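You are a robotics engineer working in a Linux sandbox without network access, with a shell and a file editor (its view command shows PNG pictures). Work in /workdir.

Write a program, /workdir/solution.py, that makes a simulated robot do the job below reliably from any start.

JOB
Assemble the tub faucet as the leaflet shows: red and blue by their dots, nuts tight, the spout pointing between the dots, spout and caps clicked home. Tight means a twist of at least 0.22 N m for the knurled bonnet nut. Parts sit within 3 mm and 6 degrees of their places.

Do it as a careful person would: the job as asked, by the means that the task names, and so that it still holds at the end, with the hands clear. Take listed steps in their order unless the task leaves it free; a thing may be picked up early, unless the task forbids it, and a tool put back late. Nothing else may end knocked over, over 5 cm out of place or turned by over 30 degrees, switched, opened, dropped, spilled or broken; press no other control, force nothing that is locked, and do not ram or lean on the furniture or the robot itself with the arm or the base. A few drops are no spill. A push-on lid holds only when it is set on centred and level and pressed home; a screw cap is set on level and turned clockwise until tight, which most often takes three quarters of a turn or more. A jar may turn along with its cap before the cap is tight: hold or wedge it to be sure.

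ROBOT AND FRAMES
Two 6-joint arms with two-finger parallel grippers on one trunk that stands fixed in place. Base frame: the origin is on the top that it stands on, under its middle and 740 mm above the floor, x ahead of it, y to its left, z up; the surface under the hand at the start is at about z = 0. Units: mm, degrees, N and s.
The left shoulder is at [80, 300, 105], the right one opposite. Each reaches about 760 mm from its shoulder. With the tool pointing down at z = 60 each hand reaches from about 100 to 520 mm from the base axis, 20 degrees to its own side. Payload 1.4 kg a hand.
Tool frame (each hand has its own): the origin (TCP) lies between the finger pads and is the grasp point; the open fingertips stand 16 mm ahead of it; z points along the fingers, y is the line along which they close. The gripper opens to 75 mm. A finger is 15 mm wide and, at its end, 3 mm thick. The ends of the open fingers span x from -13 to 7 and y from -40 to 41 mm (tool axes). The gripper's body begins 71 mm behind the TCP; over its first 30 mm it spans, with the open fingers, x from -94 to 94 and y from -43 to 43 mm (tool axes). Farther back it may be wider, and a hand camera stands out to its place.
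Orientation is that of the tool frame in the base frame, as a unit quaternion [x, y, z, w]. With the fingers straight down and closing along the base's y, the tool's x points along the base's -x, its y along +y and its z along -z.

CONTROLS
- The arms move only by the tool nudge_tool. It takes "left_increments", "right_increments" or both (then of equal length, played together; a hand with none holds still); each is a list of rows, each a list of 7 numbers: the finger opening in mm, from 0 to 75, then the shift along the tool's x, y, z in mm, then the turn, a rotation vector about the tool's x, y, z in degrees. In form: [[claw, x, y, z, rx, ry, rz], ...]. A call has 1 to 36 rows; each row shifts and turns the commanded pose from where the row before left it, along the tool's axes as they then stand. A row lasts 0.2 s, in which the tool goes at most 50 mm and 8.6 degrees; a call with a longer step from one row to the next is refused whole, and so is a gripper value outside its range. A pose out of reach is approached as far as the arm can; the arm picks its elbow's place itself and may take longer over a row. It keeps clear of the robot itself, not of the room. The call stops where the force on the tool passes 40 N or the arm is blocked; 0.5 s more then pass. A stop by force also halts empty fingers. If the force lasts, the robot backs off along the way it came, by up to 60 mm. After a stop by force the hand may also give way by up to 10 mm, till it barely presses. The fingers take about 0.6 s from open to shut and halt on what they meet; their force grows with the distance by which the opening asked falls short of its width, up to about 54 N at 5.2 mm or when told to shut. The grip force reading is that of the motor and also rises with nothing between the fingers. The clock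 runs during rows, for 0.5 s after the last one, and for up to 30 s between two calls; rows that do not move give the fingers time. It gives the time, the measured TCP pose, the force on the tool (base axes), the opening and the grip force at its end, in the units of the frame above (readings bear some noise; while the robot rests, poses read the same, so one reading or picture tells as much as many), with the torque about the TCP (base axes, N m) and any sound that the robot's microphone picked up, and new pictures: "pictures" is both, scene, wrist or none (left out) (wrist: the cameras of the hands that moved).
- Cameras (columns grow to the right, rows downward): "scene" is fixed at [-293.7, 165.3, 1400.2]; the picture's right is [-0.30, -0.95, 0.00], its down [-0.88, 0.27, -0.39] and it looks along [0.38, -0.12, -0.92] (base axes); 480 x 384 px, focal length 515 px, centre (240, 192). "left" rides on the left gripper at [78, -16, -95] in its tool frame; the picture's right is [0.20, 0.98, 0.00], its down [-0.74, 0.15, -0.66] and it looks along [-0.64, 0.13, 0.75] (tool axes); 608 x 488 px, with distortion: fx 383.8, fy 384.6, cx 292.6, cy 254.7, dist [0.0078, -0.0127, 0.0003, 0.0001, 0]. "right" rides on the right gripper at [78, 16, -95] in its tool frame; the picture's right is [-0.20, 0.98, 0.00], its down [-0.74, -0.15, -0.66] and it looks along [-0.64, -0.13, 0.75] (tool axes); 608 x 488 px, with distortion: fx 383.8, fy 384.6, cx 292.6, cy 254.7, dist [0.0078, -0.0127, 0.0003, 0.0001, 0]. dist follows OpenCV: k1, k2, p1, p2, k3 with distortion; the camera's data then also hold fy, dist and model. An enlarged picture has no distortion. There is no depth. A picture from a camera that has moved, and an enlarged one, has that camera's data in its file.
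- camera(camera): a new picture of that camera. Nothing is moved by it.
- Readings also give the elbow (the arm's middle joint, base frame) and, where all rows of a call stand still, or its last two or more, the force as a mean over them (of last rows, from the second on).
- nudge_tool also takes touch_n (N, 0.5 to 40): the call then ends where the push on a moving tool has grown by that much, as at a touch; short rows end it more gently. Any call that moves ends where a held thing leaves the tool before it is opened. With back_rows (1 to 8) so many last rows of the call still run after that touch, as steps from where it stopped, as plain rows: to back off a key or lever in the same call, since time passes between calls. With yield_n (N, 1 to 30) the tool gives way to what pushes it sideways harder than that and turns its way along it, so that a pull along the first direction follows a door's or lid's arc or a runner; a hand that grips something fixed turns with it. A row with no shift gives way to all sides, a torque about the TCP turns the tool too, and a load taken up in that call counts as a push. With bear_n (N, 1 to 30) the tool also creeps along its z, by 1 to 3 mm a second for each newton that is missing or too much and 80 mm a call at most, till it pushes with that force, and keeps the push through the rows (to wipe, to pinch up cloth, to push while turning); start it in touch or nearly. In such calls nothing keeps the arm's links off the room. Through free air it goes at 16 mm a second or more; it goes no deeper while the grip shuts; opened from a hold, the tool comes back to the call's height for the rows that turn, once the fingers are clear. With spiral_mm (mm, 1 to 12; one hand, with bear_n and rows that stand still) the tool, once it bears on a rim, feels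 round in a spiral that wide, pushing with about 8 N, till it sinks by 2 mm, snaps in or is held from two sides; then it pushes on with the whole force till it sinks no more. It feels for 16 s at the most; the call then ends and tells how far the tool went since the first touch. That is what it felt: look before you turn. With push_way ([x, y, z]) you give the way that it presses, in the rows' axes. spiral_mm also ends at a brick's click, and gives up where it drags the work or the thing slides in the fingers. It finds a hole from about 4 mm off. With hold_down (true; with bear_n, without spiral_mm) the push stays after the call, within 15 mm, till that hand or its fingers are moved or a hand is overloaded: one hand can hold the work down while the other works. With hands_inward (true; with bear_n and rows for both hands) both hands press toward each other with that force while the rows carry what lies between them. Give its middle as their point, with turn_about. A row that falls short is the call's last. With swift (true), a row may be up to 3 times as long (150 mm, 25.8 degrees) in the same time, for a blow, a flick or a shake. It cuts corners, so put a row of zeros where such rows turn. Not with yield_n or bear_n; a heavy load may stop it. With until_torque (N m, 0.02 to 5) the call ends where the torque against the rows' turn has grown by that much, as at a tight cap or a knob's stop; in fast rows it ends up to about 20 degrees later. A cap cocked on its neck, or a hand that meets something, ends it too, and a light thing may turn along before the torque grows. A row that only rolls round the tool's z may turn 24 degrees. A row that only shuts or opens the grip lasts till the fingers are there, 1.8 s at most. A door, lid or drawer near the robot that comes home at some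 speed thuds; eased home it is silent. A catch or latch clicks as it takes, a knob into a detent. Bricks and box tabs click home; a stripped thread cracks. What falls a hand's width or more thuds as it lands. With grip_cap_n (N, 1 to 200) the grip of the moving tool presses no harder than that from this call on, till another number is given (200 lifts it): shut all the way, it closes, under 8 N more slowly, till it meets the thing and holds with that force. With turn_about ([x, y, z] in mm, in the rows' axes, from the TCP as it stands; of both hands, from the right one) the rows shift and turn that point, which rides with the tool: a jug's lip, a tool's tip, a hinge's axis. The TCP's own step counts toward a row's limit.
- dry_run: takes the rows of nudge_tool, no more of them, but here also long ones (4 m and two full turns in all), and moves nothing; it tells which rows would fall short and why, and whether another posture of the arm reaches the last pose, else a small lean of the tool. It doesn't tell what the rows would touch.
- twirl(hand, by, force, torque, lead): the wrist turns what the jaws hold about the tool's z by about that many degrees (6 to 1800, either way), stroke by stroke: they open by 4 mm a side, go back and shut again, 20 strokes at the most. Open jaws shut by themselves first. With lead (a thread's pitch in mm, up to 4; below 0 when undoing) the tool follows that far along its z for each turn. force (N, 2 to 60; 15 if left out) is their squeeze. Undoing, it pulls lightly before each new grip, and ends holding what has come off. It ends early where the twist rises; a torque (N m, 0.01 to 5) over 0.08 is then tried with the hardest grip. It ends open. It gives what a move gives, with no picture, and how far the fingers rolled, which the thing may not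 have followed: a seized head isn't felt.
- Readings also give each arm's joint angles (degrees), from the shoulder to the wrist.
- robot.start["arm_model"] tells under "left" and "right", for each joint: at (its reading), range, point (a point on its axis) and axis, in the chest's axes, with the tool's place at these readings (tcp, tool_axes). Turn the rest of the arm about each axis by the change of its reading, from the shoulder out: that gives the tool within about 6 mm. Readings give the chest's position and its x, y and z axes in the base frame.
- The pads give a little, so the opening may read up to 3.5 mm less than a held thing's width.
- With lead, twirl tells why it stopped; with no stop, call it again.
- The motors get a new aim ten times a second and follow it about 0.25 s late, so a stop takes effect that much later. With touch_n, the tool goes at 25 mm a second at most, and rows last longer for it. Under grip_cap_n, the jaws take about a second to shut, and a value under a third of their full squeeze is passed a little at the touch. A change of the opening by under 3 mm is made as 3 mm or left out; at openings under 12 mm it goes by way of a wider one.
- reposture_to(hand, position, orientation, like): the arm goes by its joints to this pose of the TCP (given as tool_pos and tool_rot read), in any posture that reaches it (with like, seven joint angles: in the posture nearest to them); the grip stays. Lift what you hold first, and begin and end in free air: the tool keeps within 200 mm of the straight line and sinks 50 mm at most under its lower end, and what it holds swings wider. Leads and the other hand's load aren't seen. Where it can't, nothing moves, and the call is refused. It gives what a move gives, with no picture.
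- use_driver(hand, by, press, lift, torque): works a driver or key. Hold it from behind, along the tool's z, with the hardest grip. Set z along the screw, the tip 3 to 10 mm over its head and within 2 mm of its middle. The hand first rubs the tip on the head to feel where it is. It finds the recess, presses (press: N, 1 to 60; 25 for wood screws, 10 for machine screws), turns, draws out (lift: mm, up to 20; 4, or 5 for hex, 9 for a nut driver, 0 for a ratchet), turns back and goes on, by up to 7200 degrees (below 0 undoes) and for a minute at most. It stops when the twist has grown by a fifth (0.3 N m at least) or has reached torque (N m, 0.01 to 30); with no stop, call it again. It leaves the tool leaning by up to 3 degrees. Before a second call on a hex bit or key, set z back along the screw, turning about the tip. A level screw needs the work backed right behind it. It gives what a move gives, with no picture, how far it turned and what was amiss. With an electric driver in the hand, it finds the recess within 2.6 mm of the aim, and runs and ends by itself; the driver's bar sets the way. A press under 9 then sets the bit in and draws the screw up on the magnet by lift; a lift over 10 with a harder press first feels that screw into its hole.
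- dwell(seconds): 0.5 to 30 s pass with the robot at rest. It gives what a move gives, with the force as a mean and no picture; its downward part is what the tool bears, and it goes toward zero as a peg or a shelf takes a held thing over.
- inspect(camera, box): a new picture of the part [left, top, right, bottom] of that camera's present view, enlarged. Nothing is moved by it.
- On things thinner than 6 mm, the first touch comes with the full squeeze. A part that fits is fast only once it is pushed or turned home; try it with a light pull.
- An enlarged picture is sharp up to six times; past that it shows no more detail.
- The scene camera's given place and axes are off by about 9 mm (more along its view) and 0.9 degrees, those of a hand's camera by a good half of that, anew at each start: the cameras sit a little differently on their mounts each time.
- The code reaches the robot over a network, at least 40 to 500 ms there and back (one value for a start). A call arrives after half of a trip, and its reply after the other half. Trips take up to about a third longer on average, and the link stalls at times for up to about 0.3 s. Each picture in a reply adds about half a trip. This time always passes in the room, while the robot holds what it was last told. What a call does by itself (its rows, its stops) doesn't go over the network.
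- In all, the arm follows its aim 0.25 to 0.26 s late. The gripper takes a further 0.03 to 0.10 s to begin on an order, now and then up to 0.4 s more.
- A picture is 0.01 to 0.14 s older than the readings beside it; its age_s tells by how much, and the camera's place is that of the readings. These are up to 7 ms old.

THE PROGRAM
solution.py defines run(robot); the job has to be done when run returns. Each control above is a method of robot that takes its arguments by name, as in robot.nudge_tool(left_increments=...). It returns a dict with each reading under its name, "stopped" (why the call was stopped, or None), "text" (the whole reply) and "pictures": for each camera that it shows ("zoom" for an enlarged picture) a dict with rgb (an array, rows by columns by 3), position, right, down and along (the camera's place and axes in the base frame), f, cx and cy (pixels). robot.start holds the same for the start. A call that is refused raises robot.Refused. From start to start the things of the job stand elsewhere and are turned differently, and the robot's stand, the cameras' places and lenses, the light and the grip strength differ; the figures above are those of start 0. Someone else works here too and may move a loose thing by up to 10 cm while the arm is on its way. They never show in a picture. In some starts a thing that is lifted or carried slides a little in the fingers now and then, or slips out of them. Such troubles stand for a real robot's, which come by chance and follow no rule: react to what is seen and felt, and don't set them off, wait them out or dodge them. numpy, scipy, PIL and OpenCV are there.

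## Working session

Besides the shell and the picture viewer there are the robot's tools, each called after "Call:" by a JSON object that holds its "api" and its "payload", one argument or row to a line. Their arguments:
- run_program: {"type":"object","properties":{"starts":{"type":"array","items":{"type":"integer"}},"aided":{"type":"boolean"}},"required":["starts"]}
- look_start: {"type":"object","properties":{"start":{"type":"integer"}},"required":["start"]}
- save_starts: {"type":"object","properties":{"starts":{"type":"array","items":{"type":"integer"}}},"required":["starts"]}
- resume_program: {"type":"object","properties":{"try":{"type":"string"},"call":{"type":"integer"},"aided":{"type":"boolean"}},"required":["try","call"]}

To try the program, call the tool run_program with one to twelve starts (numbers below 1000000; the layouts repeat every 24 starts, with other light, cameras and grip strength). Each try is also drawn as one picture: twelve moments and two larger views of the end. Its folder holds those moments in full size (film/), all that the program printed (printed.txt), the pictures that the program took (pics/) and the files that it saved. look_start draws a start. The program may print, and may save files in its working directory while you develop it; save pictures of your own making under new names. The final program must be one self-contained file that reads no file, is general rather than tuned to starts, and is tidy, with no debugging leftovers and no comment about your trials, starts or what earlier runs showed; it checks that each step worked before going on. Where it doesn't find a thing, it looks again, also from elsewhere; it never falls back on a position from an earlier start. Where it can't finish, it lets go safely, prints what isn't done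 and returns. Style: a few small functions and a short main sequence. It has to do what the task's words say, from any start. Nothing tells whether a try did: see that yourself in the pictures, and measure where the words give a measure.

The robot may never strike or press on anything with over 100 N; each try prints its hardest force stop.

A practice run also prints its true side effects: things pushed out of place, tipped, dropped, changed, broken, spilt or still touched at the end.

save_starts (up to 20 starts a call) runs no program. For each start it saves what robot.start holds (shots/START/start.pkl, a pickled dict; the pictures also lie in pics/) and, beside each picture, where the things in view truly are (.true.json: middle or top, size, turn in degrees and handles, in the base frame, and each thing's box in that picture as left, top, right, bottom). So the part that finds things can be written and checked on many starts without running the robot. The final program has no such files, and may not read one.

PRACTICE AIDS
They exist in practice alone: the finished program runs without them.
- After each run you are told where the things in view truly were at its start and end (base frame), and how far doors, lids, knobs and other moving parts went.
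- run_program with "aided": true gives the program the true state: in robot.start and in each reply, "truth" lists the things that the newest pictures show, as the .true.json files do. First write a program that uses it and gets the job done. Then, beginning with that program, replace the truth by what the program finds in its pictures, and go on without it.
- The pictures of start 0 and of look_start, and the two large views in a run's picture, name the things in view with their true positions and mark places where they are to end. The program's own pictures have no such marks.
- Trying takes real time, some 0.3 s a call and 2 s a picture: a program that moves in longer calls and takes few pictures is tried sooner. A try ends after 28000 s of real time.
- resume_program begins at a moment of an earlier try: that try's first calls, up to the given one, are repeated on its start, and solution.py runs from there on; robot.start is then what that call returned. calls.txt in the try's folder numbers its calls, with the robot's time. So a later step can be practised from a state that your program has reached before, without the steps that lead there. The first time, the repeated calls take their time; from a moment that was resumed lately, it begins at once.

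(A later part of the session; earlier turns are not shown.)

```bash
cd /workdir && cat dev.py && cat build.py && cat tmp/ed.py && cat tmp/m25.py
```

```text
import pickle,time,os,traceback,resource,builtins
np.set_printoptions(precision=1,suppress=True,linewidth=200)
def log(*a): builtins.print(*a,file=open('log.txt','a'))
def print(*a): log('##',*a);builtins.print(*a) if 'rouble' not in str(a[0]) else None
class Spy:
    def __init__(s,r): s.r=r;s.start=r.start;s.Refused=r.Refused;s.n=0;s.truth={};s.now=[];s.t=0;s.see(r.start)
    def see(s,o):
        s.t=o.get('time',s.t)
        if o.get('truth'): s.now=o['truth']
        for t in o.get('truth') or []: s.truth[(t['name'],tuple(t['centre']))]=t
    def __getattr__(s,k):
        def f(**kw):
            try: o=getattr(s.r,k)(**kw)
            except s.Refused as e: log('   ! REFUSED',s.n,k,e);raise
            s.n+=1;s.see(o)
            odd=[l for l in o['text'].split('\n') if not l.startswith(('stops so far','left_','right_','time','chest','taken','left joints','right joints')) and 'every row is in' not in l]
            if odd: log('   !',s.n,k,str(odd)[:260])
            return o
        return f
KIND={'valve cartridge':'cartridge','valve cover':'cover','crystal knob':'knob','spout flange':'flange','knurled bonnet nut':'nut','index cap':'cap','diverter button':'button','arched spout':'spout','spout holder':'holder','faucet deck plate':'plate'}
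def state(a,tag,want=None):
    r=a.reply;T=a.tcp();P=T@a.held.hold if a.held else T
    log(f'  [{a.robot.n}] {tag}',P[:3,3],'' if want is None else f'miss {P[:3,3]-want[:3,3]}','F',r[a.hand+'_wrist_force'],r[a.hand+'_wrist_torque'][2],'w',a.width)
def near_truth(rb,kind,p,pool=None):
    c=[t for t in (pool or rb.now) if KIND.get(t['name'])==kind]
    if not c: return None
    t=min(c,key=lambda t:norm(np.array(t['centre'])-p));return t['centre'],t['foot_top_z'],t['tilt'],t['yaw']
def tilt_of(P): return round(float(np.degrees(np.arccos(np.clip(P[2,2],-1,1)))),1)
def yaw_of(P): return round(float(np.degrees(np.arctan2(P[1,0],P[0,0]))),1)
def plain(o): return {k:v for k,v in vars(o).items() if k not in('robot','other','held','reply','shape')}
def save(b,tag):
    rb=b.robot
    pickle.dump((rb.n,b.calibration.guess,[plain(a) for a in b.arms],[plain(t) for t in b.things],{k:getattr(b,k) for k in('fixed','table','valves','eyes','doubt')},[a.held and b.things.index(a.held) for a in b.arms]),open(f'{tag}.pkl','wb'));log('SAVED',tag,rb.n,'t',rb.t,'cpu',round(time.process_time()),'MB',resource.getrusage(0).ru_maxrss//1024)
def restore(rb,f):
    start=rb.start;rb.start=pickle.load(open('/workdir/shots/0/start.pkl','rb'));b=Bench(rb);rb.start=start
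    rb.n,b.calibration.guess,A,T,D,H=pickle.load(open(f,'rb'));vars(b).update(D)
    for o,d in zip(b.arms+b.things,A+T): vars(o).update(d)
    for a,h in zip(b.arms,H): a.held=None if h is None else b.things[h]
    return b
def after(name):
    def deco(g):
        f=globals()[name]
        def w(*a,**k):
            r=f(*a,**k);g(r,*a,**k);return r
        globals()[name]=w
    return deco
def keep(tag,v,a,**k):
    d={x:y for x,y in vars(v).items() if x not in('arm','rgb','room','hues')};d['png']=cv2.imencode('.jpg',v.rgb,[1,97,cv2.IMWRITE_JPEG_SAMPLING_FACTOR,cv2.IMWRITE_JPEG_SAMPLING_FACTOR_444])[1];d.update(k);d['tint']=a.tint;d['truth']=a.robot.now
    os.makedirs('views',exist_ok=True);pickle.dump(d,open(f'views/{a.robot.n:04d}_{tag}.pkl','wb'))
def centre_of(th,P): return apply(P,(0,-57.5,60) if th.kind=='spout' else (0,0,getattr(th,'height',0)/2))
@after('see_hold')
def _(r,b,a):
    P=a.tcp()@a.held.hold;c=centre_of(a.held,P);t=near_truth(a.robot,a.held.kind,c)
    for k,v in enumerate(r): keep(f'hold{k or ""}_'+a.held.kind,v,v.arm,part=P,kind=a.held.kind)
    log(f'  [{a.robot.n}] inhand {a.held.rated:.2f}',c,'tilt',tilt_of(P),'tcp in part',inv(a.held.hold)[2,3].round(1),'w',a.width,'' if t is None else f'err {c-t[0]} true tilt {t[2]}'+(f' yaw {yaw_of(P)} {t[3]}' if a.holds_spout() else ''))
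@after('choose')
def _(r,b,th,goal): log(' plan',th.name,r[0].hand,'lean',np.degrees(np.arctan2(-r[1][2,0],-r[1][2,2])).round(),'at',th.pose[:3,3],'relay',None if r[2] is None else (r[2][:2,3],yaw_of(inv(goal)@r[2])))
@after('sight')
def _(r,b,a,seat): log('  sight',r[:3,3],'moved',(r-seat)[:2,3],'aside',((a.tcp()@a.held.hold)-seat)[:2,3],'rated',np.round(FITTED[-5:],2).tolist())
FITTED=[]
@after('fit')
def _(r,*a,**k): FITTED.append(rating(r[1]));del FITTED[:-5]
@after('enter')
def _(r,b,a,seat): state(a,f'enter {r} depth {depth_in(a,seat):.1f}',seat)
@after('bear')
def _(r,a,pose,pt,push): state(a,f'bear {norm(push):.0f}',pose@a.held.hold if a.held else pose)
@after('let_go')
def _(r,a,pose):
    v=look(a);th=[t for t in BENCH.things if t.pose is pose][0];keep('left_'+th.kind,v,a,part=pose,kind=th.kind)
    log('  left',th.kind,centre_of(th,pose),yaw_of(pose),'truth',near_truth(a.robot,th.kind,centre_of(th,pose)))
@after('stroke_for')
def _(r,*a): log(' stroke',r[0].hand,'lean',180-tilt_of(r[1][0]),'span',5*len(r[1])-5)
@after('screw')
def _(r,a,nut,poses): log(f'  [{a.robot.n}] screw',r,nut.turned,'torque',a.torque,'most',max(TORQUES[:-1],default=0),'F',round(a.force),'w',a.width);TORQUES.clear()
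TORQUES=[]
@after('follow')
def _(r,a,*x,**k):
    if a.opening==0 and not a.held: TORQUES.append(abs(a.torque))
_confirm=confirm
def confirm(b,th,v):
    old=th.pose;keep('rest_'+th.kind,v,v.arm,part=old,kind=th.kind)
    try: _confirm(b,th,v)
    finally:
        r,p=settle(th,old if th.pose is None else th.pose,[v]);p=p if th.pose is None else th.pose;c=centre_of(th,p);t=near_truth(b.robot,th.kind,c)
        log(f'  [{b.robot.n}] settle {r:.2f} moved',(p-old)[:3,3],yaw_of(inv(old)@p),'' if t is None else f'err {c-t[0]} yaw {yaw_of(p)} {t[3]}')
@after('on_peg')
def _(r,th,goal,V): log('  on_peg',len(V),np.round(r,2).tolist())
@after('search_spout')
def _(r,b): log('  spout NONE',b.spout.rated) if b.spout.pose is None else log('  on_post',round(b.spout.rated,2),centre_of(b.spout,b.spout.pose),yaw_of(b.spout.pose),tilt_of(b.spout.pose),near_truth(b.robot,'spout',centre_of(b.spout,b.spout.pose)))
def show(b,things):
    out=''
    for th in things:
        if th.pose is None: out+=f'{th.kind[:3]} NONE ';continue
        c=centre_of(th,th.pose);t=near_truth(b.robot,th.kind,c,list(b.robot.truth.values()))
        out+=f'{th.kind[:3]} {th.rated:.2f}'+('' if t is None else f'/{norm((c-t[0])[:2]):.0f}')+' '
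    log(' found',out.replace(' 0.',' .'))
@after('find_all')
def _(r,b,v): show(b,b.things)
@after('examine')
def _(r,b,th,lead):
    c=apply(lead,th.centre);log('  examine',round(th.rated,2),None if th.pose is None else (apply(th.pose,th.centre),tilt_of(th.pose)),'truth',near_truth(b.robot,th.kind,c))
@after('rest_for')
def _(r,b,a,rest): log('  rest',r[:3,3],'tilt',tilt_of(r),'tool',180-tilt_of(r@inv(a.held.hold)))
@after('search')
def _(r,b,th): show(b,[th])
@after('look_at')
def _(r,b,place,*a,**kw):
    log(f'  [{b.robot.n}] looked at',place,[v.arm.hand[0]+str(round(norm(v.eye-place))) for v in r])
    for k,v in enumerate(r): keep(f'look{k}',v,v.arm)
_attempt=attempt
def attempt(b,step,*things):
    global BENCH;BENCH=b;tag='_'.join([step.__name__]+[t.name.replace(' ','_') for t in things]);log('STEP',tag);TORQUES.clear()
    r=_attempt(b,step,*things);save(b,tag)
    if step is find_things: b.calibration.views.clear();b.calibration.marks.clear();b.calibration.matches.clear()
    return r
_run=run
def run(robot):
    try: _run(Spy(robot))
    except Exception: log(traceback.format_exc());builtins.print('CRASH',traceback.format_exc()[-300:])
@after('lift')
def _(r,a):
    if a.holds_spout():
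        a.robot.camera(camera='scene');P=a.tcp()@a.held.hold
        log('  lifted',centre_of(a.held,P),yaw_of(P),tilt_of(P),'w',a.width,near_truth(a.robot,'spout',P[:3,3]),near_truth(a.robot,'holder',P[:3,3]))
_take=take
def take(b,a,th,way):
    try: _take(b,a,th,way)
    except Trouble as e:
        if 'get round' in str(e): state(a,'blocked',th.pose@way);log('   q',a.q,'aim-q',a.aim-a.q,'want-q',a.joints_for(th.pose@way)-a.q,'creeps',np.array(CREEPS[-6:]).round(1).tolist());keep('blocked_'+th.kind,look(a),a,part=th.pose,kind=th.kind)
        raise
CREEPS=[]
@after('creep')
def _(r,a,pose,pt,*x): CREEPS.append(apply(a.tcp(),pt)-apply(pose,pt));del CREEPS[:-6]
import sys,glob
# usage: build.py [extra files appended] ; dev header unless --final
final='--final' in sys.argv
files=sorted(glob.glob('/workdir/src/*.py'))+[a for a in sys.argv[1:] if not a.startswith('--')]
txt='\n\n'.join(open(f).read().rstrip('\n')+'\n' for f in files)
open('/workdir/solution.py','w').write(txt)
compile(txt,'solution.py','exec');print(len(txt.splitlines()),'lines')
def sub(f,a,b):
    f='/workdir/'+f;s=open(f).read();assert s.count(a)==1,(f,a[:60],s.count(a));open(f,'w').write(s.replace(a,b))
def func(f,name,new):
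    """replace top-level def/class `name` by new text"""
    import re
    f='/workdir/'+f;s=open(f).read();m=re.search(r'^(def|class) '+name+r'\b.*?(?=^\S|\Z)',s,re.S|re.M)
    m=re.search(r'^(?:def|class) '+name+r'\b[^\n]*\n(?:(?:[ \t][^\n]*)?\n)*',s,re.M);assert m,(f,name)
    open(f,'w').write((s[:m.start()]+(new.strip('\n')+'\n\n\n' if new.strip() else '')+s[m.end():]).rstrip('\n')+'\n')
exec(open('/workdir/tmp/base_dev.py').read())
NAME={v:k for k,v in KIND.items()}
def est(v,S,prior,drops,tilts,asides,tf):
    pads=v.tcp@shift((2,0,6));found=[]
    for drop,tilt,aside in itertools.product(drops,tilts,asides):
        g=shift(-drop*UP)@pads@shift((aside,0,0))@spin(1,tilt)@inv(pads)@prior
        p,a=fit(S,g,[v],(2.5,1.5,2.5,1,tf,1),(4,2.5,1.5,1,.7),pads);found.append((rating(a)+.07*(drop==tilt==aside==0)-.03*bool(aside),p))
    return best(found)
A=(0,-6,6,-12,12)
VAR=[((0,-4,5,10,15),(0,),(0,),1),((0,-4,5,10,15),(0,),(0,-4,4),1),((0,-4,5,10,15),(0,),A,1)]
for kind in sys.argv[1:]:
    R=[]
    for f in sorted(glob.glob('/workdir/runs/0[34]*_start*/log.txt')):
        t=open(f).read()
        for m in re.finditer(r' plan (?:red |blue )?'+kind+r' \w+ lean (\S+) at.*\n.*settle.* err \[(.*?)\].*\n *\[(\d+)\] inhand.* true tilt (\S+)',t):
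            if float(m.group(4))>45: continue
            g=glob.glob(f[:-7]+f'views/{int(m.group(3)):04d}_hold_{kind}.pkl')
            if not g: continue
            v=V2(g[0]);h=KINDS[kind][1]/2;c=apply(v.part,(0,0,h));T=[t for t in v.truth if t['name']==NAME[kind]]
            if not T: continue
            tc=min([np.array(x['centre']) for x in T],key=lambda x:norm(x-c));e0=np.array(m.group(2).split(),float);prior=shift(tc+e0-h*UP)
            row=[]
            for var in VAR:
                r,p=est(v,SHAPES[kind],prior,*var);e=apply(p,(0,0,h))-tc;row.append((r,np.degrees(np.arccos(min(p[2,2],1))),norm(e[:2]),abs(e[2])))
            R.append(row)
            if np.array(row)[:,1].max()>4 or np.array(row)[:,2].max()>5: print(f[14:-8],m.group(1),np.array(row).round(1).tolist(),flush=True)
    print(kind,len(R));print(np.mean(R,0).round(2));print(np.max(R,0).round(2))
```

```bash
cd /workdir && cat src/00_head.py src/10_kin.py src/20_arm.py
```

```text
"""Assembles the tub faucet in the leaflet's order."""
import contextlib
import itertools
import re

import cv2
import numpy as np
from numpy.linalg import inv, norm
from scipy import ndimage
from scipy.optimize import linear_sum_assignment
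from scipy.sparse.csgraph import dijkstra
from scipy.spatial.transform import Rotation

cv2.setNumThreads(1)
# ---------------------------------------------------------------- kinematics
# Joint angles are in degrees and count the same way on both arms. A pose is a 4 x 4 matrix.

UP = np.array([0.0, 0.0, 1.0])
BASE = {"left": np.array([60.0, 300.0, 0.0]), "right": np.array([60.0, -300.0, 0.0])}
MIRROR = {"left": np.array([-1, 1, 1, 1, -1, -1]), "right": np.ones(6)}
LINKS = ((2, (20, 0, 105)), (1, (0, 0, 264)), (1, (-60, 0, 245)), (1, (0, 0, 74)), (0, (0, 0, 0)), (2, (44, 0, 166.3)))
LOWEST = np.array([-148.0, -88, 2, -88, -88, -118])
HIGHEST = np.array([148.0, 118, 175, 88, 88, 118])


def unit(v):
    return v / np.linalg.norm(v, axis=-1, keepdims=True)


def shift(v):
    v = np.asarray(v, float)
    pose = np.tile(np.eye(4), v.shape[:-1] + (1, 1))
    pose[..., :3, 3] = v
    return pose


def spin(axis, degrees):
    angle = np.radians(degrees)
    pose = np.tile(np.eye(4), np.shape(angle) + (1, 1))
    i, j = (axis + 1) % 3, (axis + 2) % 3
    pose[..., i, i] = pose[..., j, j] = np.cos(angle)
    pose[..., j, i] = np.sin(angle)
    pose[..., i, j] = -np.sin(angle)
    return pose


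def twist(step):
    """The pose of a shift (mm) and a rotation vector (degrees)."""
    pose = shift(step[:3])
    pose[:3, :3] = Rotation.from_rotvec(step[3:], degrees=True).as_matrix()
    return pose


def upright(pose):
    return shift(pose[:3, 3]) @ spin(2, np.degrees(np.arctan2(pose[1, 0], pose[0, 0])))


def step_between(a, b):
    step = inv(a) @ b
    return np.concatenate([step[..., :3, 3], Rotation.from_matrix(step[..., :3, :3]).as_rotvec(degrees=True)], -1)


def apply(pose, points):
    return np.asarray(points, float) @ np.swapaxes(pose[..., :3, :3], -1, -2) + (
        pose[:3, 3] if pose.ndim == 2 else pose[..., None, :3, 3])


def chain(hand, q):
    """The frames at the six joints and at the TCP."""
    frames = [shift(BASE[hand]) + np.zeros(np.shape(q)[:-1] + (4, 4))]
    for k, (axis, link) in enumerate(LINKS):
        frames.append(frames[-1] @ spin(axis, q[..., k]) @ shift(link))
    return frames


def forward(hand, q):
    return chain(hand, q)[-1]


def jacobian(hand, q, point):
    """How a point on the hand shifts (mm) and the hand turns (radians) for each radian of each joint."""
    frames = chain(hand, q)
    axes = np.array([frame[:3, axis] for frame, (axis, _) in zip(frames, LINKS)])
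    return np.vstack([np.cross(axes, point - np.array(frames)[:6, :3, 3]).T, axes.T])


def backward(hand, pose):
    """The joint angles that give a TCP pose; NaN well beyond the arm's length."""
    wrist = (pose @ shift(-np.array(LINKS[5][1])))[..., :3, 3] - BASE[hand]
    swing = np.degrees(np.arctan2(wrist[..., 1], wrist[..., 0]))
    turned = spin(2, -swing) @ pose
    slope = np.arctan2(turned[..., 0, 2], turned[..., 2, 2]) % (2 * np.pi)
    out = np.hypot(wrist[..., 0], wrist[..., 1]) - 20 - 74 * np.sin(slope)
    high = wrist[..., 2] - 105 - 74 * np.cos(slope)
    upper, fore = 264.0, np.hypot(60, 245)
    cosine = (out ** 2 + high ** 2 - upper ** 2 - fore ** 2) / (2 * upper * fore)
    bend = np.arccos(np.where(abs(cosine) < 1.08, np.clip(cosine, -1, 0.998), np.nan))
    shoulder = np.arctan2(out, high) - np.arctan2(fore * np.sin(bend), upper + fore * np.cos(bend))
    elbow = bend + np.arctan2(60, 245)
    rest = [shoulder, elbow, slope - shoulder - elbow, -np.arcsin(np.clip(turned[..., 1, 2], -1, 1)),
            np.arctan2(turned[..., 1, 0], turned[..., 1, 1])]
    return np.stack([swing] + [np.degrees(a) for a in rest], -1)


def slack(q):
    """Degrees left to the nearest joint limit; the elbow keeps further off its stretched posture."""
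    room = np.minimum(q - LOWEST - [0, 0, 20, 0, 0, 0], HIGHEST - q).min(-1)
    return np.nan_to_num(room, nan=-99.0)


def picture_pose(picture):
    pose = shift(picture["position"])
    pose[:3, :3] = Rotation.from_matrix(np.array([picture[k] for k in ("right", "down", "along")]).T).as_matrix()
    return pose
# ---------------------------------------------------------------- the arms

PLAY = np.array([0.165, 0.04, 0.03, 0.065, 0.07, 0.1])  # degrees by which a link trails its motor
FLEX = np.array([0.0, 0.05, 0.05, 0.3, 0.68, 0.45])  # degrees that a link gives for each N m
WEIGHTS = ((2, 14.4, (0, 0, -132)), (3, 9.6, (10, 0, -125)), (4, 8.5, (0, 0, -5)), (6, 8.8, (-39, 0, -76)))
FINGER = ((7, 0, 16), (7, 3, 16), (-3, 0, 16), (-3, 3, 16), (-45, 0, -30), (-45, 16, -30), (7, 0, -60), (7, 30, -55), (-45, 30, -55))
FIST = np.array([(-8, 0, -15, 30), (-50, 0, -62, 48), (-44, 0, -115, 42), (30, 0, -120, 22), (82, 0, -105, 34)], float)
MIDDLE = {"left": np.array([340.0, 285, 100]), "right": np.array([340.0, -285, 100])}
WORKSPACE = np.array(list(itertools.product((-80.0, 80), (-120, 120), (-50, 50))))
SPOKES = unit(np.array([way for way in itertools.product((-1.0, 0, 1), repeat=3) if any(way)]))
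PARKED = np.array([-32.0, -32, 92, 75, 0, 0])
PER_CALL = 36


class Trouble(Exception):
    """A step did not work out."""


class Short(Trouble):
    """The arm has left out part of a move, so as to keep clear of the robot itself."""


def gravity_torque(hand, q, weights=WEIGHTS):
    frames, torque = chain(hand, q), np.zeros(np.shape(q))
    for link, weight, place in weights:
        centre = (frames[link] @ shift(place))[..., :3, 3]
        for k in range(1, link):
            axis, lever = frames[k][..., :3, LINKS[k][0]], centre - frames[k][..., :3, 3]
            torque[..., k] -= weight / 1000 * (axis[..., 0] * lever[..., 1] - axis[..., 1] * lever[..., 0])
    return torque


class Arm:
    """One arm: its readings, its last aim, and how its hand and camera truly lie."""

    def __init__(self, robot, hand):
        self.robot, self.hand, self.parked = robot, hand, PARKED * MIRROR[hand]
        self.opening, self.held, self.other, self.barred = 75.0, None, None, []
        self.note(robot.start)
        self.aim = self.q
        self.given_mount = inv(forward(hand, self.q)) @ picture_pose(robot.start["pictures"][hand])
        self.adjust(np.zeros(17))

    def note(self, reply):
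        self.reply = reply
        place = np.array(reply[self.hand + "_tool_pos"], float)
        pose = shift(place)
        pose[:3, :3] = Rotation.from_quat(reply[self.hand + "_tool_rot"]).as_matrix()
        q = (np.delete(reply[self.hand + "_joint angles"], 2) - [0, 0, 0, 0, 90, 0]) * MIRROR[self.hand]
        now = forward(self.hand, q)
        miss = np.r_[place - now[:3, 3], Rotation.from_matrix(pose[:3, :3] @ now[:3, :3].T).as_rotvec()]
        trust = np.array([15.0, 15, 15, 1300, 1300, 1300])
        slopes = np.radians(jacobian(self.hand, q, place)) * trust[:, None]
        self.q = q + np.linalg.solve(slopes.T @ slopes + 30 ** 2 * np.eye(6), slopes.T @ (miss * trust))
        self.width, self.force = reply[self.hand + "_width"], norm(reply[self.hand + "_wrist_force"])
        self.torque = reply[self.hand + "_wrist_torque"][2]
        sounds = re.findall(r"\b(?:snap|click|pop)", reply["text"]) if self.held else []
        if sounds and self.held.kind in CLICKING:
            self.held.clicked = sounds[-1] != "pop"

    def adjust(self, values):
        """Takes offsets of five joints, of the camera's mount and of the footing.

        The readings are set up to be right on the whole, which gives most of the footing."""
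        self.offsets = np.r_[0, values[:5]]
        self.mount = shift(values[5:8]) @ self.given_mount @ twist(np.r_[0, 0, 0, values[8:11]])
        q = backward(self.hand, shift(MIDDLE[self.hand] + WORKSPACE) @ spin(1, 180))
        true = forward(self.hand, q + self.offsets + FLEX * gravity_torque(self.hand, q))[:, :3, 3]
        turn = Rotation.align_vectors(WORKSPACE, true - true.mean(0))[0].as_rotvec(degrees=True)
        self.footing = shift(MIDDLE[self.hand]) @ twist(values[11:] + np.r_[0, 0, 0, turn]) @ shift(-true.mean(0))

    def bent(self, q):
        """The readings q of this moment, with the joints' play and the links' sag."""
        return q + FLEX * gravity_torque(self.hand, q) - PLAY * np.clip((self.aim - q) / 0.3, -1, 1)

    def pose_at(self, angles):
        return self.footing @ forward(self.hand, angles + self.offsets)

    def tcp(self):
        return self.pose_at(self.bent(self.q))

    def joints_for(self, pose):
        """The readings at which the TCP truly has this pose (or these poses)."""
        q = backward(self.hand, inv(self.footing) @ pose) - self.offsets
        return q - FLEX * gravity_torque(self.hand, q)

    def holds_spout(self):
        return self.held is not None and self.held.kind == "spout"

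    def body(self):
        """Balls along the arm from its foot to its wrist, as rows of a place and a radius."""
        joints = [frame[:3, 3] for frame in chain(self.hand, self.q)[:5]]
        return np.insert(np.vstack([np.linspace(a, b, 8)[1:] for a, b in zip(joints, joints[1:])]), 3, 36.0, 1)

    def fist(self):
        """Balls round the hand."""
        return np.c_[apply(self.tcp(), FIST[:, :3]), FIST[:, 3]]

    def rows(self, path):
        poses = forward(self.hand, np.array([self.aim] + list(path)))
        return [[float(self.opening)] + step.tolist() for step in step_between(poses[:-1], poses[1:])]

    def count(self, start, end, speed=1.0):
        """How many rows the way between two postures takes."""
        poses = forward(self.hand, np.linspace(start, end, 9))
        steps = step_between(poses[:-1], poses[1:])
        longest = max(norm(steps[:, :3], axis=1).max() / 48, norm(steps[:, 3:], axis=1).max() / 8.3)
        return max(1, int(np.ceil(8 * longest / speed)))

    def through(self, postures, speed=1.0):
        path, start = [], self.aim
        for end in postures:
            path += list(np.linspace(start, end, self.count(start, end, speed) + 1)[1:])
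            start = end
        return path

    def reaches(self, start, pose, margin):
        """Asks whether the arm gets from one pose to another, and a margin beyond, without meeting the robot itself."""
        first, last, *beyond = self.joints_for(np.array([start, pose, *shift(np.vstack([np.eye(3), -np.eye(3)]) * margin) @ pose]))
        ends = [self.aim, np.r_[first[0], -10, 80, 75, 0, first[5]], first, last]
        path = np.vstack([np.linspace(a, b, 8)[1:] for a, b in zip(ends, ends[1:])] + [q for q in beyond if slack(q) > -15])
        rows = self.rows(np.clip(path, LOWEST + 0.1, HIGHEST - 0.1))
        return "every row is in reach" in self.robot.dry_run(**{self.hand + "_increments": rows})["text"]

    def resync(self, q=None):
        """Gives the arm an absolute aim, so that later rows start from a known one."""
        q = self.q if q is None else q
        pose = forward(self.hand, q)
        self.note(self.robot.reposture_to(hand=self.hand, position=pose[:3, 3].tolist(),
                                          orientation=Rotation.from_matrix(pose[:3, :3]).as_quat().tolist()))
        self.aim = q

    def view(self, picture):
        """A picture of this hand's camera, with the place where the camera truly was."""
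        q = backward(self.hand, picture_pose(picture) @ inv(self.given_mount))
        return View(picture, self, self.bent(q))


def play(paths, **options):
    """Plays equally long joint paths of one or both arms; returns the last reply."""
    length = len(next(iter(paths.values())))
    for first in range(0, length, PER_CALL):
        parts = {arm: np.clip(path[first:first + PER_CALL], LOWEST + 0.1, HIGHEST - 0.1) for arm, path in paths.items()}
        rows = {arm.hand + "_increments": arm.rows(part) for arm, part in parts.items()}
        reply = next(iter(paths)).robot.nudge_tool(**rows, **(options if first + PER_CALL >= length else {}))
        for arm, part in parts.items():
            arm.note(reply)
            arm.aim = part[-1]
        if reply["stopped"] or "out of reach" in reply["text"]:
            for arm in parts:
                arm.barred += [] if reply["stopped"] else [arm.aim]
                arm.resync()
            raise Trouble(f"a move was stopped ({reply['stopped']})") if reply["stopped"] else Short("a move fell short")
    return reply


class View:
    """A picture without distortion, and its camera."""

    def __init__(self, picture, arm, bent):
        self.arm, self.bent = arm, bent
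        self.lens = np.array([[picture["f"], 0, picture["cx"] - 0.5],
                              [0, picture.get("fy", picture["f"]), picture["cy"] - 0.5], [0, 0, 1]])
        self.rgb = np.ascontiguousarray(picture["rgb"], np.uint8)
        if "dist" in picture:
            self.rgb = cv2.undistort(self.rgb, self.lens, np.array(picture["dist"], float))
        self.width, self.load = arm.width, arm.held and apply(arm.held.hold, arm.held.shape[:, :3])
        self.body = np.vstack([(0, 0, 25, 42), arm.body(), arm.other.body(), arm.other.fist()])
        self.place()

    def place(self):
        self.tcp = self.arm.pose_at(self.bent)
        self.pose = self.tcp @ self.arm.mount
        self.eye = self.pose[:3, 3]
        self.room = hand_mask(self)

    def project(self, points):
        seen = (np.asarray(points, float) - self.eye) @ self.pose[:3, :3] @ self.lens.T
        return seen[..., :2] / np.maximum(seen[..., 2:], 1.0)

    def rays(self, pixels):
        return unit(np.insert(np.asarray(pixels, float), 2, 1.0, -1) @ inv(self.lens).T @ self.pose[:3, :3].T)

    def on_level(self, pixels, z):
        rays = self.rays(pixels)
        return self.eye + rays * (z - self.eye[2]) / np.minimum(rays[..., 2:], -1e-3)

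    def sample(self, pixels):
        return cv2.remap(self.rgb, np.asarray(pixels, np.float32), None, cv2.INTER_LINEAR).astype(np.float32)

    def shows(self, pixels):
        """True for pixels in the picture that the hand itself does not hide."""
        column, row = np.moveaxis(np.clip(pixels, 0, np.array(self.room.shape[::-1]) - 1).astype(int), -1, 0)
        return self.room[row, column]


def hand_mask(view, margin=5, loaded=True):
    """True for the pixels that are not hidden by the robot, nor by what its hand holds."""
    mask = np.pad(np.ones(np.array(view.rgb.shape[:2]) - 2, np.uint8), 1)
    finger = np.array(FINGER) + [0, view.width / 2, 0]
    parts = [finger, finger * [1, -1, 1], list(itertools.product((-94, 7), (-50, 50), (-62, -80)))]
    hulls = [apply(view.tcp, corners) for corners in parts + ([view.load] if loaded and view.load is not None else [])]
    hulls += [ball[:3] + ball[3] * SPOKES for ball in view.body if (ball[:3] - view.eye) @ view.pose[:3, 2] > ball[3] + 10]
    for points in hulls:
        cv2.fillConvexPoly(mask, cv2.convexHull(view.project(points).round().astype(np.int32)), 0)
    return cv2.erode(mask, np.ones((2 * margin + 1,) * 2, np.uint8)) > 0
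```

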